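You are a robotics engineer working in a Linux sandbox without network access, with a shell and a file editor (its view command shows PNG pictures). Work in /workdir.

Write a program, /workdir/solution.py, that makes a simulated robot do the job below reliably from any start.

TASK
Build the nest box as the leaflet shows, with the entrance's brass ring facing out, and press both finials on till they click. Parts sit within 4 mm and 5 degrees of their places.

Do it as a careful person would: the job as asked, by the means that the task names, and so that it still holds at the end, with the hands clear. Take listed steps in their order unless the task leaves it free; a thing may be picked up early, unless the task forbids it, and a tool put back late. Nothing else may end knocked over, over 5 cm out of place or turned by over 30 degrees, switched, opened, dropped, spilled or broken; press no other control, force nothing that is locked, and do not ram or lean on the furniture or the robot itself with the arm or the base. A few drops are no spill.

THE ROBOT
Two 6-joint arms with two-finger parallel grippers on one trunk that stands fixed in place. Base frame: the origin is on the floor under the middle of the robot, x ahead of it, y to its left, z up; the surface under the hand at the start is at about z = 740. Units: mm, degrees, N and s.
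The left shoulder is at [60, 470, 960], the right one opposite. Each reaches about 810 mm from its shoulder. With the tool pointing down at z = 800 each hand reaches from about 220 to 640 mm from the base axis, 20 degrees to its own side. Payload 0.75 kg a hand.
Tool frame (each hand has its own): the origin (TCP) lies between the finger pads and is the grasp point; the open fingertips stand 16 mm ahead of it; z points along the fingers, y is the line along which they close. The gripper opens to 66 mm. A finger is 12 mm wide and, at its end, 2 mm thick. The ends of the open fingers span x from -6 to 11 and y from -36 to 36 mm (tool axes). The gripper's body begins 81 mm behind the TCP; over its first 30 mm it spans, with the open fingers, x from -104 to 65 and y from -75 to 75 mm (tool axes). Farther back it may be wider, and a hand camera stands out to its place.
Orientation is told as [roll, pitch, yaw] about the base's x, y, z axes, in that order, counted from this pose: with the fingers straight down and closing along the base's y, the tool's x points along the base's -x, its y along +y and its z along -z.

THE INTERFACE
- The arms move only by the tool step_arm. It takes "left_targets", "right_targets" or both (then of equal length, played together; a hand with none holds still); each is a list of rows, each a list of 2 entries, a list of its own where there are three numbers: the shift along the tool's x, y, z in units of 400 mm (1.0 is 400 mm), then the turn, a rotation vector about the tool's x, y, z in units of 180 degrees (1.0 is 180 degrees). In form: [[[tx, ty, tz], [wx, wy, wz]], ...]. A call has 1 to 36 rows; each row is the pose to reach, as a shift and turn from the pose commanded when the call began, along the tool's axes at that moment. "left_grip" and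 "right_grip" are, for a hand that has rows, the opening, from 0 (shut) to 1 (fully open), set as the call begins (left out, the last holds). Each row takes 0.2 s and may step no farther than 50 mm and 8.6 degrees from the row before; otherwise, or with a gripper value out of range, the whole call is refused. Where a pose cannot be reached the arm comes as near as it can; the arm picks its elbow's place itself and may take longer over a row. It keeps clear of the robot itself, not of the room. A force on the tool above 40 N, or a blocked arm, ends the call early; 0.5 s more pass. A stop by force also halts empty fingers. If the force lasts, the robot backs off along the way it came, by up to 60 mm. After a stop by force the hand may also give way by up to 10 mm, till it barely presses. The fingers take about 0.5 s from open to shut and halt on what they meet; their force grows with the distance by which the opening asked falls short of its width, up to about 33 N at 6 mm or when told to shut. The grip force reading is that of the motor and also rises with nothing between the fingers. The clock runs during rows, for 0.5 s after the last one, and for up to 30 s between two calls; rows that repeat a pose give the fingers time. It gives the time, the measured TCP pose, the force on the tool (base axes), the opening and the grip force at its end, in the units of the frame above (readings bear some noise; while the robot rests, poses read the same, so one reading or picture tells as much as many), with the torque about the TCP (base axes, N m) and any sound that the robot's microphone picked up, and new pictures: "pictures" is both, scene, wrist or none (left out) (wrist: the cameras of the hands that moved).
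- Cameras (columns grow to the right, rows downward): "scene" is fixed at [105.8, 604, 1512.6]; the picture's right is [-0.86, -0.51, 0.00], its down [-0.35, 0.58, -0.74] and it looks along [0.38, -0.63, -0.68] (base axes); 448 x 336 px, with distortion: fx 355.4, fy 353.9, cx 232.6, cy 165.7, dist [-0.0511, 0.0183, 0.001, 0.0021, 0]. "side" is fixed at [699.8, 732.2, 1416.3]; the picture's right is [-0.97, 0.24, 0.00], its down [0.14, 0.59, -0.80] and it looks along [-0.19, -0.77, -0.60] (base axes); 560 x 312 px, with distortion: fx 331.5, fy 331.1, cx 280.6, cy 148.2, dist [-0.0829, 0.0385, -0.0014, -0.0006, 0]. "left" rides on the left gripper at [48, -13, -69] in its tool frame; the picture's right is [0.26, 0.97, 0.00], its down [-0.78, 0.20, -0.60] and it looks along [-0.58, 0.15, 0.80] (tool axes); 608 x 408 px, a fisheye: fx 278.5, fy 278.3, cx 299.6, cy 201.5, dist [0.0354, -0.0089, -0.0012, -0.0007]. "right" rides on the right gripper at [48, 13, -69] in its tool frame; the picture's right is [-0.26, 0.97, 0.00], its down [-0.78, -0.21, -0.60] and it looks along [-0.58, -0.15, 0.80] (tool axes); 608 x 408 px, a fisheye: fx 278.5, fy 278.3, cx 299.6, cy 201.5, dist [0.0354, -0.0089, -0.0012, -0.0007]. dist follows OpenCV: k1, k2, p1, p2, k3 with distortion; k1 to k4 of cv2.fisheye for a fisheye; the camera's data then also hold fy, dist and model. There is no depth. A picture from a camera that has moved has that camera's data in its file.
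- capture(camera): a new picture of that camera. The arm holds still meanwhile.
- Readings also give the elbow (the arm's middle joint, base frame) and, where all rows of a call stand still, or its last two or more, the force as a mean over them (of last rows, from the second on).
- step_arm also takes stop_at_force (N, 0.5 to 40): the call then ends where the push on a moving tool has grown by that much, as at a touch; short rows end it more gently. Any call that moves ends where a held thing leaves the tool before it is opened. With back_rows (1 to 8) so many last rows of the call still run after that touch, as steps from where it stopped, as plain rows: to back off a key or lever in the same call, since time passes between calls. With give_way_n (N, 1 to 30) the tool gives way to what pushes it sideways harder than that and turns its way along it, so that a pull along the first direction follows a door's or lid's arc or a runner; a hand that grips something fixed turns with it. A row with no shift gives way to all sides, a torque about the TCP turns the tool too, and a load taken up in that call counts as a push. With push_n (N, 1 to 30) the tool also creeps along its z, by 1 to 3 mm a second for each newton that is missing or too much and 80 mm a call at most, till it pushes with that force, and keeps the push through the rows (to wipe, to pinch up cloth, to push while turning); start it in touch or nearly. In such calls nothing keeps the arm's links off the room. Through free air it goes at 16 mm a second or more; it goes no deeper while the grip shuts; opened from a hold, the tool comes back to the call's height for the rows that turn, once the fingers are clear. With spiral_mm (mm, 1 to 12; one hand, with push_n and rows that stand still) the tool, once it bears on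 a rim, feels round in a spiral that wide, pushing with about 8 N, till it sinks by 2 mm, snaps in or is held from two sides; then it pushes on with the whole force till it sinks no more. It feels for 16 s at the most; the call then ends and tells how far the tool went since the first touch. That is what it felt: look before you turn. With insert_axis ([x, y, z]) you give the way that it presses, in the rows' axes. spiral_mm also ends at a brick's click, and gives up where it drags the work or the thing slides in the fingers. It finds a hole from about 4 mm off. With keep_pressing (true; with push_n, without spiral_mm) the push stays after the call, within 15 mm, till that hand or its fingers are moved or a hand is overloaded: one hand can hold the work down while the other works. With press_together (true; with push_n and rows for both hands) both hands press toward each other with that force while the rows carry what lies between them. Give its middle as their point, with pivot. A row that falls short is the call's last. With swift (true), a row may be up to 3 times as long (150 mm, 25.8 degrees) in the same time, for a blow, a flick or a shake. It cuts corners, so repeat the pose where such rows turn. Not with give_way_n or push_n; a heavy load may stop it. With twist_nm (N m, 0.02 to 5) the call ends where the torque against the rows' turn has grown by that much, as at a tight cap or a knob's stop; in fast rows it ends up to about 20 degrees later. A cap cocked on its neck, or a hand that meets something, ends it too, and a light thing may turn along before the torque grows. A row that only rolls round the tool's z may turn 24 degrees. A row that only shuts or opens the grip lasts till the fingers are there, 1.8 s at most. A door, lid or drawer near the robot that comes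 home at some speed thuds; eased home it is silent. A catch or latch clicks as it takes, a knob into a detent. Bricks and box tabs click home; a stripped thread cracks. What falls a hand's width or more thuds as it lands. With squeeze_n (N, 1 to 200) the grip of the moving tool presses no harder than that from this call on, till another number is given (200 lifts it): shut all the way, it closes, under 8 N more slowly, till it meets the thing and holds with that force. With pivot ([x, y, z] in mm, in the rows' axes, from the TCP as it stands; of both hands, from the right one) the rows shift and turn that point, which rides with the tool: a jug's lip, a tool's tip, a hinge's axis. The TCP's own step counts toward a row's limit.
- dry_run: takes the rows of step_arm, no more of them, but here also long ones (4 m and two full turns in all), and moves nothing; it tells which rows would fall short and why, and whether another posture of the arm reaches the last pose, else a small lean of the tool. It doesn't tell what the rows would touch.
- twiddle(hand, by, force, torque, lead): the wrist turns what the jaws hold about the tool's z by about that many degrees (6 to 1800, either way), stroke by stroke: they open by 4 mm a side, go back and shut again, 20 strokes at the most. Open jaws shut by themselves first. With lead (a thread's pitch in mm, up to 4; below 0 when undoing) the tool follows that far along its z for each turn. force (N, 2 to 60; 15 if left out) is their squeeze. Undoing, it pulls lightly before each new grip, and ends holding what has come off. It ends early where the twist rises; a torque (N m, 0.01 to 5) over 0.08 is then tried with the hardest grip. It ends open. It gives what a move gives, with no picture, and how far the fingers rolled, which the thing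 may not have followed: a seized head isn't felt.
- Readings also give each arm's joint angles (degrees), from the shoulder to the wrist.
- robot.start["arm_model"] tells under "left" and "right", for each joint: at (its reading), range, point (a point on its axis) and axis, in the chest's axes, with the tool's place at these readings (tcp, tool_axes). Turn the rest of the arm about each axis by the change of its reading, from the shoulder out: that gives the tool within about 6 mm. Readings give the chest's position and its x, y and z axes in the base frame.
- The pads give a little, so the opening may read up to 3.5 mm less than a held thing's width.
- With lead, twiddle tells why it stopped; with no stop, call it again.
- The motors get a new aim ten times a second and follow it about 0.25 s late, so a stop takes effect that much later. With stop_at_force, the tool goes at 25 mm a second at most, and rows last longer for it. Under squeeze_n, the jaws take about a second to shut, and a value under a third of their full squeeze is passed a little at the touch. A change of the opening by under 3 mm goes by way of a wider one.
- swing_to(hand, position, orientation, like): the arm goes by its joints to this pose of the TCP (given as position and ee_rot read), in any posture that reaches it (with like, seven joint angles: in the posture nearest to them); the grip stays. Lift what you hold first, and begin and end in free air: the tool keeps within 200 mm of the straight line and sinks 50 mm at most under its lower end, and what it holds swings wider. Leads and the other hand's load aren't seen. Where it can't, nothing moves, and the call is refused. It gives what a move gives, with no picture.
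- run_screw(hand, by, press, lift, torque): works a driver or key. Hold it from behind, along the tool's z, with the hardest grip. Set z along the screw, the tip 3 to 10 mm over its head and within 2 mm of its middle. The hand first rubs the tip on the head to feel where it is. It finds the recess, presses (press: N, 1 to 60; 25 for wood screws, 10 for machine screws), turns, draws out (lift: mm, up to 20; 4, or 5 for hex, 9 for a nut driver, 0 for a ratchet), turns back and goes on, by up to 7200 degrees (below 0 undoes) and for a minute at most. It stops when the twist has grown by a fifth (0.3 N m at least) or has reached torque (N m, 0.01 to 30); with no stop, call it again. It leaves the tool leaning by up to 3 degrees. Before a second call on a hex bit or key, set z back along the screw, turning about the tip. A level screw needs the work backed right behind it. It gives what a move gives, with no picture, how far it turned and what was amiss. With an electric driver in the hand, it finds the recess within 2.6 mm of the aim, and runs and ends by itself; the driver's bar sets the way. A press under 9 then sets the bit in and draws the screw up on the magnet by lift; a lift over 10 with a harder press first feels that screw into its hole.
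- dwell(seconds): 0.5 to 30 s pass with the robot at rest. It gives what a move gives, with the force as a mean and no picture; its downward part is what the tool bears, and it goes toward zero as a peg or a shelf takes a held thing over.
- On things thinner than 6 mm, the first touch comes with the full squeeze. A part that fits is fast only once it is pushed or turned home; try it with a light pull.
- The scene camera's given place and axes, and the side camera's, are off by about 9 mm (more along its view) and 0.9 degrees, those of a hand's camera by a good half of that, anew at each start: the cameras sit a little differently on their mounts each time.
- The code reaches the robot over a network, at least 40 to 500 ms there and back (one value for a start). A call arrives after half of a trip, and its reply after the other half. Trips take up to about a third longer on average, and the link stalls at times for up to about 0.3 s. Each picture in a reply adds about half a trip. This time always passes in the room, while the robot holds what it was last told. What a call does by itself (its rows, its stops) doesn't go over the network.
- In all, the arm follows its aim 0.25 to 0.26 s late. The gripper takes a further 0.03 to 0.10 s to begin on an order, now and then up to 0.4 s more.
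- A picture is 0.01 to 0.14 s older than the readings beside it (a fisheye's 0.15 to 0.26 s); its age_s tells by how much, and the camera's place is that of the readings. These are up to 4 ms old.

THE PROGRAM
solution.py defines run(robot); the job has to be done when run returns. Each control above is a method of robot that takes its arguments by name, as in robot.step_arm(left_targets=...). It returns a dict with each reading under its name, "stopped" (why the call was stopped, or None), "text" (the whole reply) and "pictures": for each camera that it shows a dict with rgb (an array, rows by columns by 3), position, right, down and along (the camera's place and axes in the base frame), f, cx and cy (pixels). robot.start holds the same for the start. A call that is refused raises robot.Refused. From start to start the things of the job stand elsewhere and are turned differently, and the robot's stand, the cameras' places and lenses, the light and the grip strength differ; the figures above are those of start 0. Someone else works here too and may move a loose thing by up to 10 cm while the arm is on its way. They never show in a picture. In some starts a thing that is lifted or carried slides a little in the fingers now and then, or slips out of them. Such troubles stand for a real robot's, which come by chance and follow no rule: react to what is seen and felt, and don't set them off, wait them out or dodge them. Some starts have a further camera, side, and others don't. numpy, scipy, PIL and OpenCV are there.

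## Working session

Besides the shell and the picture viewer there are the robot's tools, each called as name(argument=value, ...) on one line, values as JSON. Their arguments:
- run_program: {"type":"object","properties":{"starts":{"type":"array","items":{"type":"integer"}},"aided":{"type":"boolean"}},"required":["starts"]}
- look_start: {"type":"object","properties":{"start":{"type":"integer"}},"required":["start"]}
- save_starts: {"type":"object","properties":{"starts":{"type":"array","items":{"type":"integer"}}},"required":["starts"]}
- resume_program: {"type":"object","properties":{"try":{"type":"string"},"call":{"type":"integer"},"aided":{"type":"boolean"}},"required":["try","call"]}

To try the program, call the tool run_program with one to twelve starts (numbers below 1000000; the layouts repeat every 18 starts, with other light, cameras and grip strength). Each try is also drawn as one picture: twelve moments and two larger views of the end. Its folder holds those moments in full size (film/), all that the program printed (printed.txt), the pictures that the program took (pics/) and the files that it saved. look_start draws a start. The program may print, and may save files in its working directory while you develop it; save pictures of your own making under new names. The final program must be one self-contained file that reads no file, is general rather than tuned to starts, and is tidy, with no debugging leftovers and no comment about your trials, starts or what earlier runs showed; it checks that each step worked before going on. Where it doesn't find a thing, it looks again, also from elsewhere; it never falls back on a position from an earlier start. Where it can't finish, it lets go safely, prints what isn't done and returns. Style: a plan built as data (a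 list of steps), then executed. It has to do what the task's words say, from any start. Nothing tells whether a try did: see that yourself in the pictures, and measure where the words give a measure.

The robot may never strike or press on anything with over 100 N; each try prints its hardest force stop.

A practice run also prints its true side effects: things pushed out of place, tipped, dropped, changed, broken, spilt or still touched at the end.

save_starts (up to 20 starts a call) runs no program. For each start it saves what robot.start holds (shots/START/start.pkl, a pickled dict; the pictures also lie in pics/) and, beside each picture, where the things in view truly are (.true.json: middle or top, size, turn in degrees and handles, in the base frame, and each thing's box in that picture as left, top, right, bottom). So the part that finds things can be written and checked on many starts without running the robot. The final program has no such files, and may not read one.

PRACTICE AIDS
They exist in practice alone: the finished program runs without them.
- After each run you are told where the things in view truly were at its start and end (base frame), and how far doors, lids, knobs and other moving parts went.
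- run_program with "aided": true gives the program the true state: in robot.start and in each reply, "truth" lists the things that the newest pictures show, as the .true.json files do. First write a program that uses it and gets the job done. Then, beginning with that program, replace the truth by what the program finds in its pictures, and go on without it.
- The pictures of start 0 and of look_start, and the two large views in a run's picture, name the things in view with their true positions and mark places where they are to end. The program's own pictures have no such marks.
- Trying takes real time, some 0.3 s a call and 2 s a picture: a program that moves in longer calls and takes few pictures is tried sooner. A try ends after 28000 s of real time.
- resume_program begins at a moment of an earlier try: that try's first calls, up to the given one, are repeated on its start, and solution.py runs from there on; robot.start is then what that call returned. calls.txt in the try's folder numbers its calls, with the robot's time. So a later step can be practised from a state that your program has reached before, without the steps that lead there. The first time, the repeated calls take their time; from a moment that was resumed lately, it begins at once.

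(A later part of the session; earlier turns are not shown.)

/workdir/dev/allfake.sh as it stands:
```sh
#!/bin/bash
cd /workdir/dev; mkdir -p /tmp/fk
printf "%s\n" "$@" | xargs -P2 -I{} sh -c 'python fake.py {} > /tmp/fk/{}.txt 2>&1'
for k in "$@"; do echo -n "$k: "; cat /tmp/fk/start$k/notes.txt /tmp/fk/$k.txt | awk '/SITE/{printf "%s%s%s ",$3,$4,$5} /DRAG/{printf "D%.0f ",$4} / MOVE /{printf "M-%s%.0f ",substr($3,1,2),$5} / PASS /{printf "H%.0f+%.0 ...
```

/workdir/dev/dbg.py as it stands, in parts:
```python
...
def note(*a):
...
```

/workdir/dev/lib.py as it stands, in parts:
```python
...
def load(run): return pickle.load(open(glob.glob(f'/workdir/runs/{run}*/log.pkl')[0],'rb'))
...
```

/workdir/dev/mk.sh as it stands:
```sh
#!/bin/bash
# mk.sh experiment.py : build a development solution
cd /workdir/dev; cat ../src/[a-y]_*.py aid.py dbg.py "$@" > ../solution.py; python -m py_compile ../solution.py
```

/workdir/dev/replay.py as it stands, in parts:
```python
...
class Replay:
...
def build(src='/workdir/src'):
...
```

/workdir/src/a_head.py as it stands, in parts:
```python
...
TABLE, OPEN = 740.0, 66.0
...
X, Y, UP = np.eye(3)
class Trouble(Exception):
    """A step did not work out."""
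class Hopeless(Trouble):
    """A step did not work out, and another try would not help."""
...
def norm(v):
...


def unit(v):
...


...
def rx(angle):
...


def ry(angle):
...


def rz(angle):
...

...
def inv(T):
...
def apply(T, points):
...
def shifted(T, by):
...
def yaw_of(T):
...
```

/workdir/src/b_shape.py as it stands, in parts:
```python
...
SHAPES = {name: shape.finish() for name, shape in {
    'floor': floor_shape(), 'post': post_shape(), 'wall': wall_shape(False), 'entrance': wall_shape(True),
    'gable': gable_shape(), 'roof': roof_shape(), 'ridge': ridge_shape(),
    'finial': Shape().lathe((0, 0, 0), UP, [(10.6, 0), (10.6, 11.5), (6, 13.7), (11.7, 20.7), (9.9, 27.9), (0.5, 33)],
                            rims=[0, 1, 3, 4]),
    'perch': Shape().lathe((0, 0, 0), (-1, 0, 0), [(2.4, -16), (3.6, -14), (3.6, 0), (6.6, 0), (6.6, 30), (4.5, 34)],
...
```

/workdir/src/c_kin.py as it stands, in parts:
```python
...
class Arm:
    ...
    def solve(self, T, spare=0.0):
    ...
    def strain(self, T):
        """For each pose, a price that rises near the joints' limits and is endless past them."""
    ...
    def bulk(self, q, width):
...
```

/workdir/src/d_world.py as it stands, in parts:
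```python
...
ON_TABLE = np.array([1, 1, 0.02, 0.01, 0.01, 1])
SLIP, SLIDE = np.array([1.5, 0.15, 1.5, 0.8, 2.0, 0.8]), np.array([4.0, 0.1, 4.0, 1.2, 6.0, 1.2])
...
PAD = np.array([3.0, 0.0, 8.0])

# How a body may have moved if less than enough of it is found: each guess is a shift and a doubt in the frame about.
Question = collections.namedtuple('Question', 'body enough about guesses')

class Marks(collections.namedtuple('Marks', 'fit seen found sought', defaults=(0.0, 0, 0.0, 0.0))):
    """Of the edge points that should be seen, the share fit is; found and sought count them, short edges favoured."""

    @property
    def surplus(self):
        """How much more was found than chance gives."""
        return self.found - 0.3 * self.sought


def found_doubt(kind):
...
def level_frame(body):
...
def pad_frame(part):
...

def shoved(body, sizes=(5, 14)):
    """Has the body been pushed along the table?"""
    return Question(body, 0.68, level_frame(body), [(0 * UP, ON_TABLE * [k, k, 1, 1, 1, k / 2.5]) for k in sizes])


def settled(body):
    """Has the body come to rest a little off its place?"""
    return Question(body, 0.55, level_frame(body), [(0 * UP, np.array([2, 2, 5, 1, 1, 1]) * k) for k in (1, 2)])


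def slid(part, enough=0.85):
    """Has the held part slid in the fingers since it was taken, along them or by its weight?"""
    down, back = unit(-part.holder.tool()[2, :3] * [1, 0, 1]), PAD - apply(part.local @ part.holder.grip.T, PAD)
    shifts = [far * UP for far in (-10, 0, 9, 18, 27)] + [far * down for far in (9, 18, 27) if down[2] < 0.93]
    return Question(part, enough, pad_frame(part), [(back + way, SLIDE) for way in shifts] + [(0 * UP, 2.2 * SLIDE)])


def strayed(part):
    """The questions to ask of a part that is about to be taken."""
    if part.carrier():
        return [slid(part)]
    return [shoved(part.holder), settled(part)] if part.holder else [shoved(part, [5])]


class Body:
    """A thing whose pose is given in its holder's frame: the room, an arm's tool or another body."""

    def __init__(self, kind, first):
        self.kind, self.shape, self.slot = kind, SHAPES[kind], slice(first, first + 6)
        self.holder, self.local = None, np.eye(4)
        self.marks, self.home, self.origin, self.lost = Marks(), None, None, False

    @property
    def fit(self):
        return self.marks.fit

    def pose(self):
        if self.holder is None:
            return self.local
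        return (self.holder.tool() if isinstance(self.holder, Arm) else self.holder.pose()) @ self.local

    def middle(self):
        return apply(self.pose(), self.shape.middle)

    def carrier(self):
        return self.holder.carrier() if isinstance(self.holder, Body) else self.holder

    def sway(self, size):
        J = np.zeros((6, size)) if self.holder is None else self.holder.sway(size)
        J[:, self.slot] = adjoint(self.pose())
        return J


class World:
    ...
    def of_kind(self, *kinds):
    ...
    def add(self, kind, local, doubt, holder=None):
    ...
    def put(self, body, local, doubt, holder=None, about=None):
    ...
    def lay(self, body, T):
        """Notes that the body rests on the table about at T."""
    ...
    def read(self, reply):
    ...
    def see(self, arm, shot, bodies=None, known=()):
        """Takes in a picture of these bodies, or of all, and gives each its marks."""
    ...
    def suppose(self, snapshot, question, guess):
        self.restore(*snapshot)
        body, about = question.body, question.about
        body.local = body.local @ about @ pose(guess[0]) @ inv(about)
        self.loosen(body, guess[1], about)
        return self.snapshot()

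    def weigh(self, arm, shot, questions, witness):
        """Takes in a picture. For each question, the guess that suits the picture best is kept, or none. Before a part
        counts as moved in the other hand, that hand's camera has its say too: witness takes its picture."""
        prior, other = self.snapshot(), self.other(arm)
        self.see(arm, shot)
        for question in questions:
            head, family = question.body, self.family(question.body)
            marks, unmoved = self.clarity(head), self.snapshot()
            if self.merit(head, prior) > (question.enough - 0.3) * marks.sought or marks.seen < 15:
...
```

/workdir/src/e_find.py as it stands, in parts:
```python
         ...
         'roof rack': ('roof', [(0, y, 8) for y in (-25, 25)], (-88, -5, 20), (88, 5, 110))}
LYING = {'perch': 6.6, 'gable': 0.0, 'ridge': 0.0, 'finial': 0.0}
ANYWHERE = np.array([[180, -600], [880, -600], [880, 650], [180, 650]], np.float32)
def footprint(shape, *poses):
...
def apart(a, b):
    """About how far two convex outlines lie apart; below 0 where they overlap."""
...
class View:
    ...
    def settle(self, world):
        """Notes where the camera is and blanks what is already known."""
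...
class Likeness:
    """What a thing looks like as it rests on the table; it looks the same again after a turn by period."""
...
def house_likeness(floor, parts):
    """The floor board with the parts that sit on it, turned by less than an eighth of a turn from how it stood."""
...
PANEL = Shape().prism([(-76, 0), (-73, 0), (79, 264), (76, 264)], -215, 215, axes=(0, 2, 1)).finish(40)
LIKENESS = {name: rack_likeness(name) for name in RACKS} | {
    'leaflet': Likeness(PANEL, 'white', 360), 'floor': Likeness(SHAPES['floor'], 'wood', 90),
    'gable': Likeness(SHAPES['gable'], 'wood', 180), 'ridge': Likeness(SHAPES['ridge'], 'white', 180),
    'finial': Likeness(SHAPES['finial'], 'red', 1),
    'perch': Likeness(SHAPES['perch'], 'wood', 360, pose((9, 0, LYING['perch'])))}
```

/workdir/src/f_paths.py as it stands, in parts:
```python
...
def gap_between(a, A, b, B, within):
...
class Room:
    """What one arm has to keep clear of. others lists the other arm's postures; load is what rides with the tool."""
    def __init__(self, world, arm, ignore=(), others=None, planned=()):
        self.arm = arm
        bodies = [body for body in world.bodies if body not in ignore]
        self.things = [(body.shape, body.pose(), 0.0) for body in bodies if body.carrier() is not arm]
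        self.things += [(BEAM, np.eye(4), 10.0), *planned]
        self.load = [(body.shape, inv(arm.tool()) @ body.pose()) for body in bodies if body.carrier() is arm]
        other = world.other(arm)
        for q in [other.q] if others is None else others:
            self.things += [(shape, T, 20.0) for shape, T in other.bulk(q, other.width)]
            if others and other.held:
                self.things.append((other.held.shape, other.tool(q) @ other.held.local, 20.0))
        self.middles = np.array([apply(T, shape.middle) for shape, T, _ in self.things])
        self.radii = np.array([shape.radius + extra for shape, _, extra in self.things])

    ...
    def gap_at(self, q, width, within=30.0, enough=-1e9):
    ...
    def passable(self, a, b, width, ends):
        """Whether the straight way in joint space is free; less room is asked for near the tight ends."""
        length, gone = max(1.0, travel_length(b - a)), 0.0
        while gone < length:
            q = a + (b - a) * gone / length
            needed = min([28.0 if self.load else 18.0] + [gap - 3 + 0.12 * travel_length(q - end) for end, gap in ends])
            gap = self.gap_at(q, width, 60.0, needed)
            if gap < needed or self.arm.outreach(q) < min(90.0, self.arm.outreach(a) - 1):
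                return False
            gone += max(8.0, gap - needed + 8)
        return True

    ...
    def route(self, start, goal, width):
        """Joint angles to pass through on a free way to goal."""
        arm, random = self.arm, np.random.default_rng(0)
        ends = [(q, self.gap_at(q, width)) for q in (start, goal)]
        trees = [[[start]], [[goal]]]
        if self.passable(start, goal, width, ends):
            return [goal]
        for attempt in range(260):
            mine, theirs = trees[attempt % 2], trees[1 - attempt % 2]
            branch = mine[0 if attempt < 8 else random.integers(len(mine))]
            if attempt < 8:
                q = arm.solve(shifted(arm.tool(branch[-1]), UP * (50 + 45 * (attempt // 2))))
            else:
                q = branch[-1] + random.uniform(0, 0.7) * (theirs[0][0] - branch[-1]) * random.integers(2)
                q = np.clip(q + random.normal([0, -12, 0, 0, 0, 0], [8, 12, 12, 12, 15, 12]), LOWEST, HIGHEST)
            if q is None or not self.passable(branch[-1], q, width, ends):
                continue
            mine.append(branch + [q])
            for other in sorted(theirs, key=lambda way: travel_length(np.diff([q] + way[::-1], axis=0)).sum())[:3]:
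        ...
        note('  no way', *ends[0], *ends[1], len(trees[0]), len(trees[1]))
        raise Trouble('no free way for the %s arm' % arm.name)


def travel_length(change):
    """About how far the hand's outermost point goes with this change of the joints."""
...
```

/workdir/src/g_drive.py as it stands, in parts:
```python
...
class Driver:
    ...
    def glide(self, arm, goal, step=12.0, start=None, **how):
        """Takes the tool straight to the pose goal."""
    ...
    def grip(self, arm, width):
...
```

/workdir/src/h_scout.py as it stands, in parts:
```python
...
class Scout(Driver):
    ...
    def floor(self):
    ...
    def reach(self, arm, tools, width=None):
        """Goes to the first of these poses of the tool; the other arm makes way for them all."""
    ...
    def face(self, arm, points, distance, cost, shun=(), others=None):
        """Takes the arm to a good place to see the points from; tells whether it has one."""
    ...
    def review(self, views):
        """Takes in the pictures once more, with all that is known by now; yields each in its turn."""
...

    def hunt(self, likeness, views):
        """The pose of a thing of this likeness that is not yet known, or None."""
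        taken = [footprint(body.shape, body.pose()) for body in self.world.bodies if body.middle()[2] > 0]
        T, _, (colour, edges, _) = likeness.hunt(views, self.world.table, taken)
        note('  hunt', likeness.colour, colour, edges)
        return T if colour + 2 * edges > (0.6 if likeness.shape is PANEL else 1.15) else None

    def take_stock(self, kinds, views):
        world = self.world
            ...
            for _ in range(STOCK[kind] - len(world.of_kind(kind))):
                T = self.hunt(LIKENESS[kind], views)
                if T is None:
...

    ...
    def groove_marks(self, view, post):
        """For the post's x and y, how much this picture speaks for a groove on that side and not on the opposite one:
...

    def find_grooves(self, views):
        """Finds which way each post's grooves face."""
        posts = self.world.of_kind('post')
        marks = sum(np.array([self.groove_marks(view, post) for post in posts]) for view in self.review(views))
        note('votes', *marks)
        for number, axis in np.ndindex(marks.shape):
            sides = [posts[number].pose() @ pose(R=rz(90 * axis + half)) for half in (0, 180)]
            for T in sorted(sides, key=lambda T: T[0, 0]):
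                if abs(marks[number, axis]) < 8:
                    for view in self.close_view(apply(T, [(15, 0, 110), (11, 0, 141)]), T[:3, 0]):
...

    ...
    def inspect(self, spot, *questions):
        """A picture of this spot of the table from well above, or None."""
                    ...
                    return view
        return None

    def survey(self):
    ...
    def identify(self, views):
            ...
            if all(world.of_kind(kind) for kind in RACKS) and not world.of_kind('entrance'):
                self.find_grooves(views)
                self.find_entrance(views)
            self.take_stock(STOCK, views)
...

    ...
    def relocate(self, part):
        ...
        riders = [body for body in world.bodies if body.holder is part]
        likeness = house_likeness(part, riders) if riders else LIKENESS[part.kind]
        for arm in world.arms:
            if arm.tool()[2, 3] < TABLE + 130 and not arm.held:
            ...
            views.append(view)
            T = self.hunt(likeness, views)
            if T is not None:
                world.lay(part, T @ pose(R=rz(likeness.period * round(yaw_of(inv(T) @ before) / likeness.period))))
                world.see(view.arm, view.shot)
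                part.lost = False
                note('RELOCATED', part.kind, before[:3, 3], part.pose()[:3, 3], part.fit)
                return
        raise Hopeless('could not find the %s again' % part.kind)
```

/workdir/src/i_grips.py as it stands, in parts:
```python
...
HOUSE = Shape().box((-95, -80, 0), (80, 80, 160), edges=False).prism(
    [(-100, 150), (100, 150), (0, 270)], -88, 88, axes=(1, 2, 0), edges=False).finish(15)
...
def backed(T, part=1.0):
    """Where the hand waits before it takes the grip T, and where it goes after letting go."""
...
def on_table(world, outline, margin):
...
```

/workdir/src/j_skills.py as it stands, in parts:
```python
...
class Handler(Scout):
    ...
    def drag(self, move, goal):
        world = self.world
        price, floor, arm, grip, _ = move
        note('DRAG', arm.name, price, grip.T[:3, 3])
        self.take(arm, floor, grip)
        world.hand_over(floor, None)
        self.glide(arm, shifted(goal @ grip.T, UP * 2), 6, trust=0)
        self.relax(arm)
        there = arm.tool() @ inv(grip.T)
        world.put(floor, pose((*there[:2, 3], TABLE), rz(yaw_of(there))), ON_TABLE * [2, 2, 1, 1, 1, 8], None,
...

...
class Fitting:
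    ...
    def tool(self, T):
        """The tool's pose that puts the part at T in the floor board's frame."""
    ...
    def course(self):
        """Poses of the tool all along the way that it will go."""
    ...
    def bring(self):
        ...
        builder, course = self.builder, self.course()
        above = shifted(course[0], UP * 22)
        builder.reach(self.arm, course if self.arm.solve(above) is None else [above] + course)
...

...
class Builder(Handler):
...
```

```bash
cd /workdir/runs; awk '$1>=336 && $1<=372' 020_start75/notes.txt | cut -c1-190; echo; awk '$1>=448 && $1<=480' 020_start79/notes.txt | cut -c1-190; echo;  awk '$1>=420 && $1<=461' 020_start78/notes.txt | cut -c1-190
```

```text
337   sighted 0.61 84 [ 0.1  0.1 -0.   0.   0.   0.1]
339   at grip 1.26 0.39
340   width 11.7 33.2
342   held 0.83 [ 0.7 -0.1 -0.3  0.1  1.5 -0.2] 11.7
344   no way [ -5.7  41.3  78.7  12.5  50.2 -47.6] 30.0 [ 70.2  23.8  99.6 -19.   51.4  81.3] 22.58 117 1
344 TROUBLE no free way for the left arm
344   no way [ -5.7  41.3  78.7  12.5  50.2 -47.6] 30.0 [ 70.2  23.8  99.6 -19.   51.4  81.3] 22.54 117 1
344 TROUBLE no free way for the left arm
346   held 0.81 [ 0.7 -0.1 -0.5  0.2  1.8 -0.1] 11.7
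348   down [ 1.4 -1.5  0.1 -0.  -0.4 -0.3]
352 MOVED 0.56 [ 0.9 -1.7 -0.  -0.  -0.  -0.4]
352 FIT perch 0.5 left [600.2 487.3 746.6] z [ 0.2 -0.2 -1. ] [-23.8   0.   11. ]
355   sighted 0.79 80 [-0.1 -0.   0.   0.   0.  -0.3]
357   at grip 1.07 -0.18
358   width 12.0 33.0
360   held 0.91 [-1.5  0.1  0.6 -0.1  0.6 -0.5] 12.0
363   held 0.72 [-1.2  0.2 -0.4 -0.2 -0.5 -0.9] 12.0
367   watched 0.99 0.87 [-22.3  -2.2  -3.1   0.2   0.5  -0.1] [ 0.7  0.6 -0.5]
368   hover (0.96, -4.52)
369   felt [-11.   -1.2   0.   -0.2   0.1   0.1]
369   tap [-11.   -1.2   0.   -0.2   0.1   0.1] IN
370   in -1.0 [-0.4  0.6  0.2 -0.1 -0.  -0.1] [-7.9 14.4  1.4]
371   push 2.5 [ 3.1 -0.   1.3 -0.5 -0.4 -0. ] [ 0.8 -8.5 -0.2] 12.0

448   felt [-0.   6.3  1.  -0.2 -0.3  0.2]
448   tap [-0.   6.3  1.  -0.2 -0.3  0.2] IN
449   in -1.0 [-0.4  0.7  1.3  0.1 -0.1 -0.1] [ 19.1 -15.6  -0.6]
450   push 4 [-0.2 -1.3  3.   0.1 -0.2 -0.6] [ 5.  -7.7  5.2] 9.8
452   watched 0.89 0.9 [ 0.3  0.5  1.5  0.4  0.1 -0.2] 
452   seated [ 0.3  0.5  1.5  0.4  0.1 -0.2] True True
455 DONE 0.93 240 1.12 -0.38 [ 1.3  0.3  0.3  0.2 -0.6 -0.3]
455 STEP 14
455 KEPT k14 time 1216.8
455 PASS right 13.16 1.17 [ 300.    0. 1049.] [ 0.7  0.  -0.7] [-0.6  0.  -0.8]
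458   sighted 0.87 410 [ 0. -0. -0.  0. -0.  0.]
460   at grip 0.9 0.39
461   width 45.0 22.2
462 TROUBLE the ridge left the fingers
468 PASS right 13.05 1.58 [ 300.    0. 1049.] [ 0.7  0.  -0.7] [-0.4  0.  -0.9]
471   sighted 0.93 391 [-0.1 -0.1 -0.   0.  -0.  -0.1]
473   at grip 0.32 0.99
474   width 44.9 22.4
476   held 0.7 [-1.4 -0.1 -1.4 -0.  -0.5  0.8] 44.9
478   held 0.91 [-1.2  0.  -1.8  0.2 -0.  -0.2] 44.9
480   sighted 0.91 381 [ 0.  -0.8  1.5  0.2 -0.2 -0.1]

422    poor roof:18/53
422   watched 0.98 0.72 [-1.3 26.3  1.4  1.6  1.2 -0.3] 
423   hover (0.9, -5.11)
424   half [ 0.9 12.2  2.5  0.6  0.1 -0.1]
425   felt [ 0.9  2.5  2.4 -0.5 -0.5  0.5]
425   tap [ 0.9  2.5  2.4 -0.5 -0.5  0.5] IN
426   in -1.0 [ 0.   5.   2.3  0.8  0.1 -0.3] [ 15.3 -15.4   0.7]
427   push 4 [ 0.6  3.4  3.8  0.7 -0.1 -0.6] [ 0.5 -4.8  3.4] 9.6
428   push 7 [ 1.3  0.8  5.6  0.5 -0.4 -1.4] [-6.9 -0.9  9.7] 9.6
430    poor gable:27/32
430   watched 0.95 0.72 [ 3.1  4.9  4.3  2.  -1.  -0.3] 
431   held 0.93 [ 9.2  0.5 -8.8 -0.1 -0.2 -0.4] 9.7
431   seated [ 3.3  3.6  1.2  0.2 -1.6 -0.2] True False
433    poor post:18/61 post:38/106 wall:3/60 gable:6/197
433   held 1.0 [ 8.6  0.7 -8.8 -1.6  0.  -0.7] 9.7
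438    poor finial:43/44
438   watched 0.94 0.83 [-1.6 25.7  5.2  2.2  1.5 -0.2] [ 0.8  0.5 -0.4]
439   hover (0.93, -5.52)
440   felt [ 1.3  7.  -0.3  0.2  0.2  0.1]
440   tap [ 1.3  7.  -0.3  0.2  0.2  0.1] IN
441   in -1.0 [ 0.7  6.   1.5  0.8  0.5 -0.3] [ 15.6 -15.2   1. ]
442   push 4 [ 1.1  4.8  3.1  0.8  0.2 -0.8] [ 5.8 -9.9  5.2] 9.6
443   push 7 [ 1.7  3.1  4.8  0.8  0.  -1.2] [ 0.4 -8.6 13.8] 9.6
445   watched 0.98 0.91 [-0.1  3.9  1.9  0.9  1.4 -0.7] 
446   held 0.94 [10.1  0.3 -8.5  0.8 -0.6  0.1] 9.7
446   seated [ 2.   5.  -0.1  1.3  0.1 -1.1] True False
448    poor post:30/54 post:39/148 wall:16/70 roof:0/79 gable:35/187
448   held 0.99 [ 9.5  0.3 -8.8  0.9 -0.3  0. ] 9.7
451   watched 0.97 0.83 [-1.7 20.7  3.7 -0.   0.3 -0.3] 
452   hover (0.86, -6.33)
453   felt [ 0.9  6.5  0.3  0.1 -0.1  0.4]
453   tap [ 0.9  6.5  0.3  0.1 -0.1  0.4] IN
454   in -1.0 [0.7 3.2 1.2 0.4 0.  0. ] [ 14.6 -14.6  -2.1]
455   push 4 [ 1.4  2.   2.7  0.4 -0.2 -0.5] [ 3.6 -8.   5.2] 9.6
456   push 7 [ 1.8  0.2  3.9  0.3 -0.4 -1. ] [ 3.7 -9.7 15.2] 9.6
458   watched 0.98 0.95 [-0.1  1.3  2.1  0.   1.  -0.4] 
458   seated [-0.1  1.3  2.1  0.   1.  -0.4] True True
461    poor post rack:46/66
461 DONE 0.92 241 3.11 -1.55 [-0.6  1.   1.5 -0.   1.5  0.5]
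461 STEP 14
461 KEPT k14 time 1176.3
461 PASS right 7.47 1.83 [ 300.    0. 1049.] [ 0.6  0.  -0.8] [-0.4  0.  -0.9]
```

```bash
cd /workdir/dev; cat replay.py; cat > t37.py <<'EOF'
from lib import *
run,name,a,b=sys.argv[1],sys.argv[2],int(sys.argv[3]),int(sys.argv[4]); L=load(run)
for n in range(a,b+1):
    c,kw,r=L[n]; print(n,c,[k for k in kw if 'targets' in k or 'camera' in k],len(kw.get('right_targets',kw.get('left_targets',[]))),r['time'],r.get('right_position'),r.get('right_gripper_width'),r.get('left_gripper_width'),r.get('heard'),r.get('stopped'),[(t['centre'],t['yaw'],t['tilt']) for t in r.get('truth',[]) if name in t['name']])
EOF
python t37.py 020_start79 ridge 459 468; python t37.py 019_start60 ridge 463 471; cd ../runs; awk '$1>=50 && $1<=90' 020_start79/notes.txt | grep -v hunt | cut -c1-150
```

```text
"""feeds the logged replies of a run to a build of the program"""
from lib import *
import shutil
class Over(BaseException): pass
class Replay:
    class Refused(Exception): pass
    def __init__(s,run,upto=10**9): s.log=load(run); s.start=s.log[0][2]; s.n=0; s.upto=upto
    def __getattr__(s,name):
        def f(**kw):
            s.n+=1
            if s.n>=min(len(s.log),s.upto): raise Over
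            assert s.log[s.n][0]==name,(s.n,name,s.log[s.n][0])
            return s.log[s.n][2]
        return f
def build(src='/workdir/src'):
    m=types.ModuleType('prog'); sys.modules['prog']=m
    for f in sorted(glob.glob(src+'/[a-y]_*.py')): exec(compile(open(f).read(),f,'exec'),m.__dict__)
    m.note=lambda *a:None
    return m
459 step_arm ['right_targets'] 2 1230.6 [626.6, -209.8, 779.2] 61.7 17.4 None None [([653.0, -135.0, 751.0], 76.0, 0)]
460 step_arm ['right_targets'] 7 1232.7 [631.4, -197.1, 756.6] 61.7 17.4 None None [([653.0, -135.0, 751.0], 76.0, 0)]
461 step_arm ['right_targets'] 3 1234.1 [632.3, -196.4, 756.6] 45.0 17.4 None None [([653.0, -134.0, 751.0], 76.0, 0)]
462 step_arm ['right_targets'] 6 1236.1 [630.6, -195.8, 789.5] 14.3 17.4 None None [([650.0, -137.0, 751.0], 77.0, 0)]
463 step_arm ['right_targets'] 3 1237.3 [628.5, -196.1, 786.4] 61.9 17.4 None None [([650.0, -137.0, 751.0], 77.0, 0)]
464 step_arm ['right_targets'] 6 1239.2 [621.4, -221.4, 824.6] 61.9 17.4 None None [([650.0, -137.0, 751.0], 77.0, 0)]
465 step_arm ['left_targets'] 19 1243.7 [620.8, -221.6, 825.1] 61.9 17.4 None None [([650.0, -137.0, 751.0], 77.0, 0)]
466 step_arm ['right_targets'] 21 1250.7 [611.2, -188.3, 888.0] 66.0 17.4 None None [([650.0, -137.0, 751.0], 77.0, 0)]
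467 step_arm ['right_targets'] 21 1255.5 [608.0, -166.7, 965.1] 66.0 17.4 None None [([650.0, -137.0, 751.0], 77.0, 0)]
463 step_arm ['right_targets'] 3 1224.9 [322.8, -232.1, 760.5] 44.7 18.6 None None [([336.0, -206.0, 751.0], 61.0, 0)]
464 step_arm ['right_targets'] 6 1226.8 [321.7, -230.6, 800.4] 44.7 18.6 None None [([336.0, -205.0, 792.0], 60.0, 1)]
53 MOVED 0.7 [ 0.4 -0.3 -0.  -0.  -0.   1. ]
53 MOVE finial left 0.36 [-0. -5. 20.] [382.5  85.1 756.5] [280. 450.] 45.0
57    poor finial:0/104
57   sighted 0.0 104 [-0.  0. -0.  0. -0.  0.]
57 TROUBLE things are not where they were
60    poor finial:0/46
60 RELOCATED finial [382.5  85.1 740. ] [325.5  25.6 740. ] 0.9
60 SITE [365.  45.]
60 MOVE finial left 0.4 [-2.5 -4.3 20. ] [325.5  25.6 756.5] [280. 450.] 75.0
62    poor perch:36/77
62   sighted 0.88 103 [ 0.1 -0.1  0.   0.   0.   1.1]
64   at grip 0.31 0.24
65   width 20.5 22.2
67    poor perch:44/31
67   held 0.84 [ 0.7 -0.3 -2.8 -1.3  0.2 -0.2] 20.5
70   held 0.9 [ 0.7 -0.2 -2.7 -1.3  0.1 -0.1] 20.5
72   down [-1.3  0.5 -0.9 -0.   0.1  0.5]
76 MOVED 0.73 [-1.3  1.1 -0.  -0.  -0.   0.8]
76 MOVE perch right 0.42 [-22.   0.  12.] [283.8  -8.6 746.6] [ 310. -270.] -40.0
78    poor perch:28/99
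78   sighted 0.28 99 [ 0. -0. -0.  0. -0.  0.]
78 TROUBLE things are not where they were
83    poor perch:48/53
83 RELOCATED perch [274.8  -9.8 746.6] [293.3  -6.8 746.6] 0.91
83 SITE [365.  45.]
83 MOVE perch right 0.4 [-16.   0.  12.] [284.3  -7.3 746.6] [ 310. -270.] -40.0
85   sighted 0.92 87 [-0.2  0.2 -0.   0.  -0.  -0.9]
87   at grip 1.23 -0.31
88   width 12.1 21.8
90   held 0.91 [ 0.4 -0.1  0.4  0.  -0.9 -0.3] 12.1Traceback (most recent call last):
  File "/workdir/dev/t37.py", line 4, in <module>
    c,kw,r=L[n]; print(n,c,[k for k in kw if 'targets' in k or 'camera' in k],len(kw.get('right_targets',kw.get('left_targets',[]))),r['time'],r.get('right_position'),r.get('right_gripper_width'),r.get('left_gripper_width'),r.get('heard'),r.get('stopped'),[(t['centre'],t['yaw'],t['tilt']) for t in r.get('truth',[]) if name in t['name']])
                                                                                                                                     ~^^^^^^^^
KeyError: 'time'
Traceback (most recent call last):
  File "/workdir/dev/t37.py", line 4, in <module>
    c,kw,r=L[n]; print(n,c,[k for k in kw if 'targets' in k or 'camera' in k],len(kw.get('right_targets',kw.get('left_targets',[]))),r['time'],r.get('right_position'),r.get('right_gripper_width'),r.get('left_gripper_width'),r.get('heard'),r.get('stopped'),[(t['centre'],t['yaw'],t['tilt']) for t in r.get('truth',[]) if name in t['name']])
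                                                                                                                                     ~^^^^^^^^
KeyError: 'time'
```

```bash
cd /workdir/dev; cat > t38.py <<'EOF'
from replay import *
m=build('/workdir/bak/src20'); R=Replay(sys.argv[1]); route=m.Room.route
def r2(room,start,goal,width):
    try: return route(room,start,goal,width)
    except m.Trouble:
        pickle.dump((room,start,goal,width),open('/tmp/route_%s.pkl'%sys.argv[1],'wb')); raise Over
m.Room.route=r2
try: m.run(R)
except Over: print('over',R.n)
EOF
(timeout 560 python t38.py 020_start75 &  timeout 560 python t38.py 020_start77; wait)
cat > t39.py <<'EOF'
from replay import *
m=build('/workdir/bak/src20')
for run in('020_start75','020_start77'):
    room,start,goal,width=pickle.load(open('/tmp/route_%s.pkl'%run,'rb')); arm=room.arm
    print(run,arm.tool(goal)[:3,3],arm.tool(goal)[:3,2],[round(room.gap_at(goal,width,w),1) for w in(25,30,60)])
    for up in (0,10,30,50,95):
        q=arm.solve(m.shifted(arm.tool(goal),UP*up)); T=arm.tool(q)
        movers=[(s,T@l) for s,l in room.load]+arm.bulk(q,width)
        G=sorted((round(m.gap_between(a,A,b,B,60+e)-e,1),i,j,apply(B,b.middle).round().tolist()) for i,(a,A) in enumerate(movers) for j,(b,B,e) in enumerate(room.things))
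        print(up,round(m.travel_length(q-goal)),G[:3])
EOF
python t39.py
```

```text
over 344
over 359
020_start75 [255.18  64.61 852.67] [ 0.27 -0.02 -0.96] [np.float64(22.6), np.float64(22.6), np.float64(22.6)]
0 0 [(np.float64(22.6), 0, 8, [313.0, 59.0, 828.0]), (np.float64(32.1), 1, 6, [318.0, 115.0, 826.0]), (np.float64(32.4), 2, 5, [307.0, 3.0, 826.0])]
10 14 [(np.float64(22.6), 0, 8, [313.0, 59.0, 828.0]), (np.float64(32.6), 2, 5, [307.0, 3.0, 826.0]), (np.float64(32.7), 1, 6, [318.0, 115.0, 826.0])]
30 40 [(np.float64(22.6), 0, 8, [313.0, 59.0, 828.0]), (np.float64(33.9), 1, 6, [318.0, 115.0, 826.0]), (np.float64(34.0), 2, 5, [307.0, 3.0, 826.0])]
50 66 [(np.float64(20.7), 0, 8, [313.0, 59.0, 828.0]), (np.float64(35.1), 1, 6, [318.0, 115.0, 826.0]), (np.float64(35.2), 0, 6, [318.0, 115.0, 826.0])]
95 125 [(np.float64(33.3), 0, 8, [313.0, 59.0, 828.0]), (np.float64(37.2), 0, 6, [318.0, 115.0, 826.0]), (np.float64(37.3), 0, 5, [307.0, 3.0, 826.0])]
020_start77 [255.19  60.98 851.76] [ 0.3  -0.02 -0.95] [np.float64(22.5), np.float64(22.5), np.float64(22.5)]
0 0 [(np.float64(22.5), 0, 11, [315.0, 56.0, 828.0]), (np.float64(34.8), 2, 5, [310.0, 0.0, 826.0]), (np.float64(35.0), 1, 6, [319.0, 112.0, 826.0])]
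10 14 [(np.float64(22.5), 0, 11, [315.0, 56.0, 828.0]), (np.float64(34.4), 2, 5, [310.0, 0.0, 826.0]), (np.float64(34.6), 1, 6, [319.0, 112.0, 826.0])]
30 40 [(np.float64(22.5), 0, 11, [315.0, 56.0, 828.0]), (np.float64(35.3), 0, 5, [310.0, 0.0, 826.0]), (np.float64(35.6), 0, 6, [319.0, 112.0, 826.0])]
50 66 [(np.float64(20.5), 0, 11, [315.0, 56.0, 828.0]), (np.float64(35.3), 0, 5, [310.0, 0.0, 826.0]), (np.float64(35.6), 0, 6, [319.0, 112.0, 826.0])]
95 124 [(np.float64(33.4), 0, 11, [315.0, 56.0, 828.0]), (np.float64(36.9), 0, 6, [319.0, 112.0, 826.0]), (np.float64(37.0), 0, 5, [310.0, 0.0, 826.0])]
```

View /workdir/runs/020_start79/film.png

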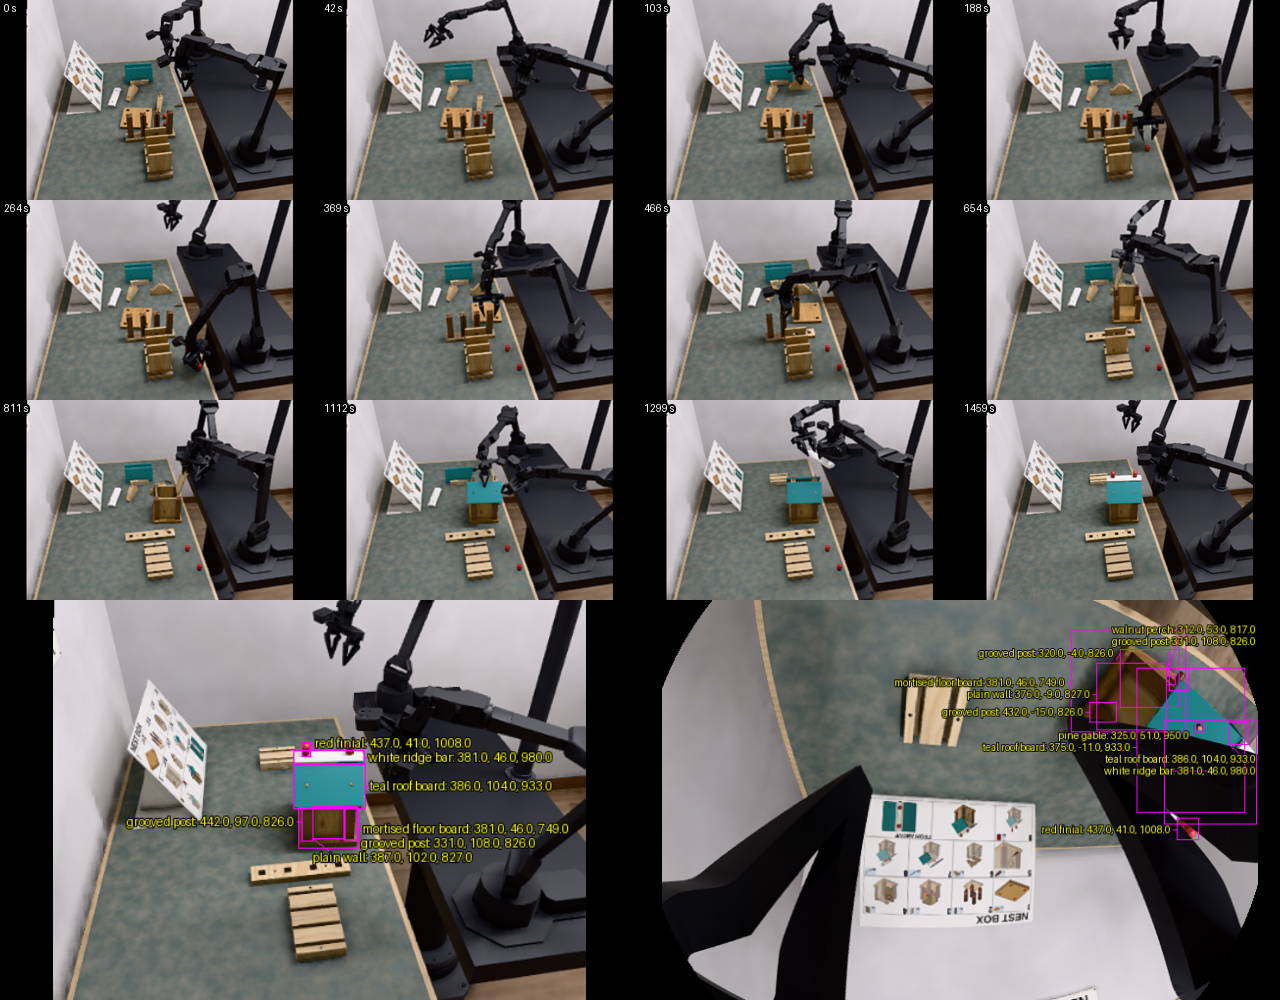

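```bash
cd /workdir/runs; python - <<'EOF'
import glob,re,numpy as np
for f in sorted(glob.glob('0[12][890]_*/notes.txt')):
    if f[:3] not in('018','019','020'): continue
    kind='?'; last=None; out=[]; since=0
    for l in open(f):
        w=l.split()
        if len(w)>2 and w[1] in('FIT','MOVE'): kind=w[2]
        if len(w)>2 and w[1]=='PASS': kind='pass'
        if len(w)>2 and w[1]=='width': last=np.zeros(6); since=0
        if len(w)>2 and w[1]=='held':
            t=np.array(re.search(r'\[(.*)\]',l).group(1).split(),float); since+=1
            if last is not None and (np.linalg.norm((t-last)[:3])>5 or np.linalg.norm((t-last)[3:])>6): out.append(f'{w[0]}:{kind}#{since}{(t-last)[[0,2,4]].round().astype(int).tolist()}')
            last=t
    if out: print(f[:11],*out)
EOF
```

```text
018_start39 219:wall#1[-7, -5, 2] 269:wall#1[-7, -4, 2] 468:ridge#2[-2, 0, 7]
018_start40 418:pass#2[1, 0, -7]
018_start50 106:post#1[-1, 12, 0]
019_start45 285:entrance#3[-16, 60, 2] 290:entrance#4[-5, 4, 1] 335:entrance#10[-17, -1, -10]
019_start50 198:wall#3[-4, 4, 4] 207:wall#4[-4, -5, -4] 209:wall#5[4, 6, 4] 236:wall#2[-2, 6, 0]
019_start61 431:pass#1[0, 4, 9] 454:pass#1[-1, 4, 8] 476:pass#1[-2, 5, 8]
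019_start66 428:gable#2[2, 6, 0] 489:pass#1[5, -8, 2] 514:pass#2[1, 1, -7]
019_start71 204:wall#2[2, 7, 1] 255:entrance#6[-1, -1, 6] 557:entrance#3[0, 6, -1]
020_start72 423:pass#1[1, 0, -6]
020_start77 495:pass#1[0, 12, -1]
020_start78 405:pass#1[8, -9, 0]
020_start79 432:pass#2[-2, 6, -4]
020_start82 69:post#1[-4, 9, -1] 171:wall#2[-3, 4, 8] 197:wall#1[-4, 14, 0]
020_start83 360:gable#1[11, 12, 0]
```

```bash
cd /workdir/runs; grep RELOCATED 01[6-9]*/notes.txt 020*/notes.txt | cut -c1-130; cat ../dev/r.py; ls ../dev/f*.py ../dev/e1*.py; cat ../dev/e10.py | head -30
```

```text
018_start49/notes.txt:74 RELOCATED floor [496.7 -11.4 740. ] [411.7 -20.5 740. ] 1.0
019_start66/notes.txt:28 RELOCATED finial [329.   68.9 740. ] [285.4  97.5 740. ] 0.68
020_start73/notes.txt:474 RELOCATED finial [ 430.2 -357.9  740. ] [ 466.2 -405.6  740. ] 0.94
020_start79/notes.txt:60 RELOCATED finial [382.5  85.1 740. ] [325.5  25.6 740. ] 0.9
020_start79/notes.txt:83 RELOCATED perch [274.8  -9.8 746.6] [293.3  -6.8 746.6] 0.91
RESUME=('011_start0','k4')
../dev/e1.py
../dev/e10.py
../dev/f1.py
../dev/f2.py
../dev/f3.py
../dev/fake.py
../dev/fit0.py
def experiment(d):
    w=d.world; L,R=w.arms
    for a in w.arms: d.park(a)
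    for a in w.arms:
        s=a.side
        for T in (aim((280,-270*s,1070),10*s,-12), aim((370,-90*s,1040),50*s,35,160*s),aim((540,-130*s,1030),35*s,45,160*s),aim((670,-300*s,1030),15*s,45,160*s)):
            q=a.solve(T); note(a.name,q)
            d.travel(a,q); d.robot.capture(camera=a.name)
        d.park(a)
```

```bash
cd /workdir/src; python - <<'EOF'
def sub(f,*pairs):
    s=open(f).read()
    for a,b in pairs:
        assert s.count(a)==1,(f,a,s.count(a))
        s=s.replace(a,b)
    open(f,'w').write(s)
s=open('d_world.py').read()
a=s.index("# How a body may have moved"); b=s.index("class Marks(")
s=s[:a]+'''# How a body may have moved if less than enough of it is found: each guess is a move and a doubt in the frame about.
Question = collections.namedtuple('Question', 'body enough about guesses')


'''+s[b:]
a=s.index("def shoved("); b=s.index("class Body:")
s=s[:a]+'''def shoved(body, sizes=(5, 14)):
    """Has the body been pushed along the table?"""
    return Question(body, 0.68, level_frame(body), [(pose(), ON_TABLE * [k, k, 1, 1, 1, k / 2.5]) for k in sizes])


def swapped(body):
    """Does the body lie the other way round?"""
    return Question(body, 1.0, level_frame(body), [(pose(R=rz(180)), found_doubt(body.kind))])


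def settled(body):
    """Has the body come to rest a little off its place?"""
    return Question(body, 0.55, level_frame(body), [(pose(), np.array([2, 2, 5, 1, 1, 1]) * k) for k in (1, 2)])


def slid(part, enough=0.85):
    """Has the held part slid in the fingers since it was taken, along them or by its weight?"""
    down, back = unit(-part.holder.tool()[2, :3] * [1, 0, 1]), PAD - apply(part.local @ part.holder.grip.T, PAD)
    shifts = [far * UP for far in (-10, 0, 9, 18, 27)] + [far * down for far in (9, 18, 27) if down[2] < 0.93]
    guesses = [(pose(back + way), SLIDE) for way in shifts] + [(pose(), 2.2 * SLIDE)]
    return Question(part, enough, pad_frame(part), guesses)


def strayed(part):
    """The questions to ask of a part that is about to be taken."""
    if part.carrier():
        return [slid(part)]
    if part.holder:
        return [shoved(part.holder), settled(part)]
    return [swapped(part), shoved(part, [5])] if part.kind == 'perch' else [shoved(part, [5])]


'''+s[b:]
s=s.replace("about @ pose(guess[0]) @ inv(about)","about @ guess[0] @ inv(about)")
s=s.replace("def weigh(self, arm, shot, questions, witness):","def weigh(self, arm, shot, questions, witness=None):")
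open('d_world.py','w').write(s)

sub('e_find.py',("""    'perch': Likeness(SHAPES['perch'], 'wood', 360, pose((9, 0, LYING['perch'])))}
""","""    'perch': Likeness(SHAPES['perch'], 'wood', 360, pose((9, 0, 6.6)))}
TOPPLED = {'post': Likeness(SHAPES['post'], 'wood', 360, pose((-68, 0, 14), ry(90))),
           'gable': Likeness(SHAPES['gable'], 'wood', 360, pose((0, 40, 12), rx(90))),
           'finial': Likeness(SHAPES['finial'], 'red', 360, pose((-16, 0, 10.6), ry(88)))}
"""),("LYING = {'perch': 6.6, 'gable': 0.0, 'ridge': 0.0, 'finial': 0.0}","LOOSE = ('perch', 'gable', 'ridge', 'finial')"))

sub('h_scout.py',('''    def hunt(self, likeness, views):
        """The pose of a thing of this likeness that is not yet known, or None."""
        taken = [footprint(body.shape, body.pose()) for body in self.world.bodies if body.middle()[2] > 0]
        T, _, (colour, edges, _) = likeness.hunt(views, self.world.table, taken)
        note('  hunt', likeness.colour, colour, edges)
        return T if colour + 2 * edges > (0.6 if likeness.shape is PANEL else 1.15) else None
''','''    def hunt(self, likenesses, views):
        """The pose of a thing of one of these likenesses that is not yet known, or None."""
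        taken = [footprint(body.shape, body.pose()) for body in self.world.bodies if body.middle()[2] > 0]
        options = [likeness.hunt(views, self.world.table, taken) for likeness in likenesses]
        note('  hunt', likenesses[0].colour, *[x for option in options for x in (*option[2][:2], option[1])])
        T, _, (colour, edges, _) = max(options, key=lambda option: option[1])
        return T if colour + 2 * edges > (0.6 if likenesses[0].shape is PANEL else 1.15) else None
'''),("self.hunt(LIKENESS[kind], views)","self.hunt([LIKENESS[kind]], views)"),
('''    def find_grooves(self, views):
        """Finds which way each post's grooves face."""
        posts = self.world.of_kind('post')
        marks = sum(np.array([self.groove_marks(view, post) for post in posts]) for view in self.review(views))
''','''    def find_grooves(self, posts, views):
        """Finds which way each post's grooves face."""
        marks = sum(np.array([self.groove_marks(view, post) for post in posts]) for view in views)
'''),("                self.find_grooves(views)\n","                self.find_grooves(world.of_kind('post'), self.review(views))\n"),
("""            for T in sorted(sides, key=lambda T: T[0, 0]):
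                if abs(marks[number, axis]) < 8:""","""            for T in sorted(sides, key=lambda T: T[0, 0]):
                if abs(marks[number, axis]) < 8 and T[2, 0] > -0.5:"""),
("""        likeness = house_likeness(part, riders) if riders else LIKENESS[part.kind]
""","""        likenesses = [each[part.kind] for each in (LIKENESS, TOPPLED) if part.kind in each]
        likenesses = [house_likeness(part, riders)] if riders else likenesses
"""),
("""            T = self.hunt(likeness, views)
            if T is not None:
                world.lay(part, T @ pose(R=rz(likeness.period * round(yaw_of(inv(T) @ before) / likeness.period))))
                world.see(view.arm, view.shot)
                part.lost = False
                note('RELOCATED', part.kind, before[:3, 3], part.pose()[:3, 3], part.fit)
                return
        raise Hopeless('could not find the %s again' % part.kind)
""","""            T = self.hunt(likenesses, views)
            if T is not None:
                break
        else:
            raise Hopeless('could not find the %s again' % part.kind)
        world.lay(part, T @ pose(R=rz(90 * round(yaw_of(inv(T) @ before) / 90))) if part is self.floor else T)
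        world.weigh(view.arm, view.shot, [swapped(part)] if part.kind in ('post', 'perch') else [])
        part.lost = False
        note('RELOCATED', part.kind, before[:3, 3], part.pose()[:3, 3], part.fit, part.pose()[:3, 2])
        if part.kind == 'post':
            view.settle(world)
            self.find_grooves([part], [view])
"""))
sub('j_skills.py',("""        world = self.world
        world.put(part, part.origin[1], found_doubt(part.kind), part.origin[0])
        self.inspect(part.middle(), shoved(part))
        if part.fit < 0.55:
            if part.kind not in LYING:
                raise Hopeless('the %s has fallen where it cannot be picked up' % part.kind)
            part.lost = True
""","""        \"\"\"Looks for a part that has left the fingers: where it came from, and else below where it was last.\"\"\"
        world, last = self.world, part.pose()
        world.put(part, part.origin[1], found_doubt(part.kind), part.origin[0])
        self.inspect(part.middle(), shoved(part))
        if part.fit < 0.55:
            if part.kind not in (*LOOSE, *TOPPLED):
                raise Hopeless('the %s has fallen flat and cannot be picked up' % part.kind)
            world.put(part, last, ON_TABLE)
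            part.lost = True
"""),("above = shifted(course[0], UP * 22)","above = shifted(course[0], 12 * UP - 10 * self.axis)"))
sub('f_paths.py',("        self.arm = arm\n        bodies","        self.arm = arm\n        bodies"),
("""        other = world.other(arm)
        for q in [other.q]""","""        self.margin = 28.0 if self.load else 18.0
        other = world.other(arm)
        for q in [other.q]"""),
("min([28.0 if self.load else 18.0] + [gap","min([self.margin] + [gap"),
("""        arm, random = self.arm, np.random.default_rng(0)
        ends = [(q, self.gap_at(q, width)) for q in (start, goal)]
""","""        way = self.search(start, goal, width)
        if not way:
            self.margin *= 0.6
            way = self.search(start, goal, width)
        if not way:
            raise Trouble('no free way for the %s arm' % self.arm.name)
        return way

    def search(self, start, goal, width):
        \"\"\"Grows branches from both ends, the first of them straight up, till two can be joined.\"\"\"
        arm, random = self.arm, np.random.default_rng(0)
        ends = [(q, self.gap_at(q, width)) for q in (start, goal)]
"""),("        raise Trouble('no free way for the %s arm' % arm.name)\n","        return None\n"))
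import glob
for f in glob.glob('*.py'):
    s=open(f).read(); open(f,'w').write(s.replace('LYING','LOOSE'))
EOF
grep -n "LOOSE" *.py | cut -c1-140; python -m pyflakes --version; python -m flake8 --version; python -m pycodestyle --version
```

```text
e_find.py:8:LOOSE = ('perch', 'gable', 'ridge', 'finial')
h_scout.py:210:        doubtful = [body for body in world.of_kind('floor', *LOOSE)
j_skills.py:144:            if part.kind not in (*LOOSE, *TOPPLED):
j_skills.py:388:            if place.kind not in LOOSE:
j_skills.py:475:            parts = [part for part in world.of_kind(*LOOSE) if in_way(world, part, site, swept)]
python3.13: No module named pyflakes
python3.13: No module named flake8
python3.13: No module named pycodestyle
```

```bash
cd /workdir/src; python - <<'EOF'
s=open('j_skills.py').read()
s=s.replace("world, last = self.world, part.pose()","world, last = self.world, part.middle()").replace("            world.put(part, last, ON_TABLE)\n","            world.lay(part, pose((*last[:2], TABLE)))\n")
open('j_skills.py','w').write(s)
EOF
cd ../dev; cat > drop.py <<'EOF'
DROPPED=set()
_lift=Builder.lift
def lift(d,arm):
    _lift(d,arm); part=arm.held; w=d.world
    if part.kind not in DROP or part.kind in DROPPED or (part.kind!='post' and not any(b.home is not None for b in w.bodies)): return
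    rnd=np.random.default_rng(int(abs(d.robot.start['left_position'][0]*10))+len(DROPPED)); room=Room(w,arm)
    others=[footprint(b.shape,b.pose()) for b in w.bodies if b is not part]+[footprint(HOUSE,d.floor.pose())]
    for k in range(20000):
        T=pose((rnd.uniform(330,650),rnd.uniform(-500,600),0),rz(rnd.uniform(0,360))@rx(rnd.uniform(55,80) if part.kind!='ridge' else rnd.uniform(0,60)))@pose(-part.shape.middle)
        T[2,3]+=TABLE+25-apply(T,part.shape.corners)[:,2].min(); tool=T@inv(part.local)
        if arm.strain(tool)>8: continue
        o=footprint(part.shape,T)
        if not on_table(w,o,50) or min(apart(o,x) for x in others)<55-k/800 or room.gap_at(arm.solve(tool),OPEN)<18: continue
        DROPPED.add(part.kind); note('TROUBLE-DROP',part.kind,apply(T,part.shape.middle)); d.reach(arm,[tool]); d.grip(arm,OPEN); d.glide(arm,backed(arm.tool())); d.grip(arm,0)
    note('TROUBLE-NODROP',part.kind)
Builder.lift=lift
DROP=('post','gable','finial','perch','ridge')
EOF
./mk.sh; ./allfake.sh 3 5; ./mk.sh drop.py; mkdir ../bak/src21; cp ../src/*.py ../bak/src21
```

```text
3: [365.45.] M-ga1 M-pe2 M-ri1 M-fi0 M-fi0 D0 pL1 pL0 pL0 pL0 wL5 wL2 wL0 eL0 pL0 gR1 M-ga5 gR1 rR0 H1+3 rL1 fL1 fR1 t 1086 cpu 112 pics 134
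5: [365.45.] M-ga2 M-pe0 M-ri4 M-fi5 M-fi0 M-fi0 D0 pL1 pL0 pL0 pL0 wL5 wL2 wL0 eL0 pL0 gR1 M-ga5 gR1 rR0 H1+3 rL1 fR2 fR1 t 1119 cpu 133 pics 138
```

```bash
cd /workdir/dev; python - <<'EOF'
s=open('drop.py').read()
s=s.replace("    rnd=np.random","    if part.kind=='post' and int(abs(d.robot.start['left_position'][1]*10))%2: return\n    rnd=np.random")
open('drop.py','w').write(s)
EOF
./mk.sh drop.py
```

```text
(no output)
```

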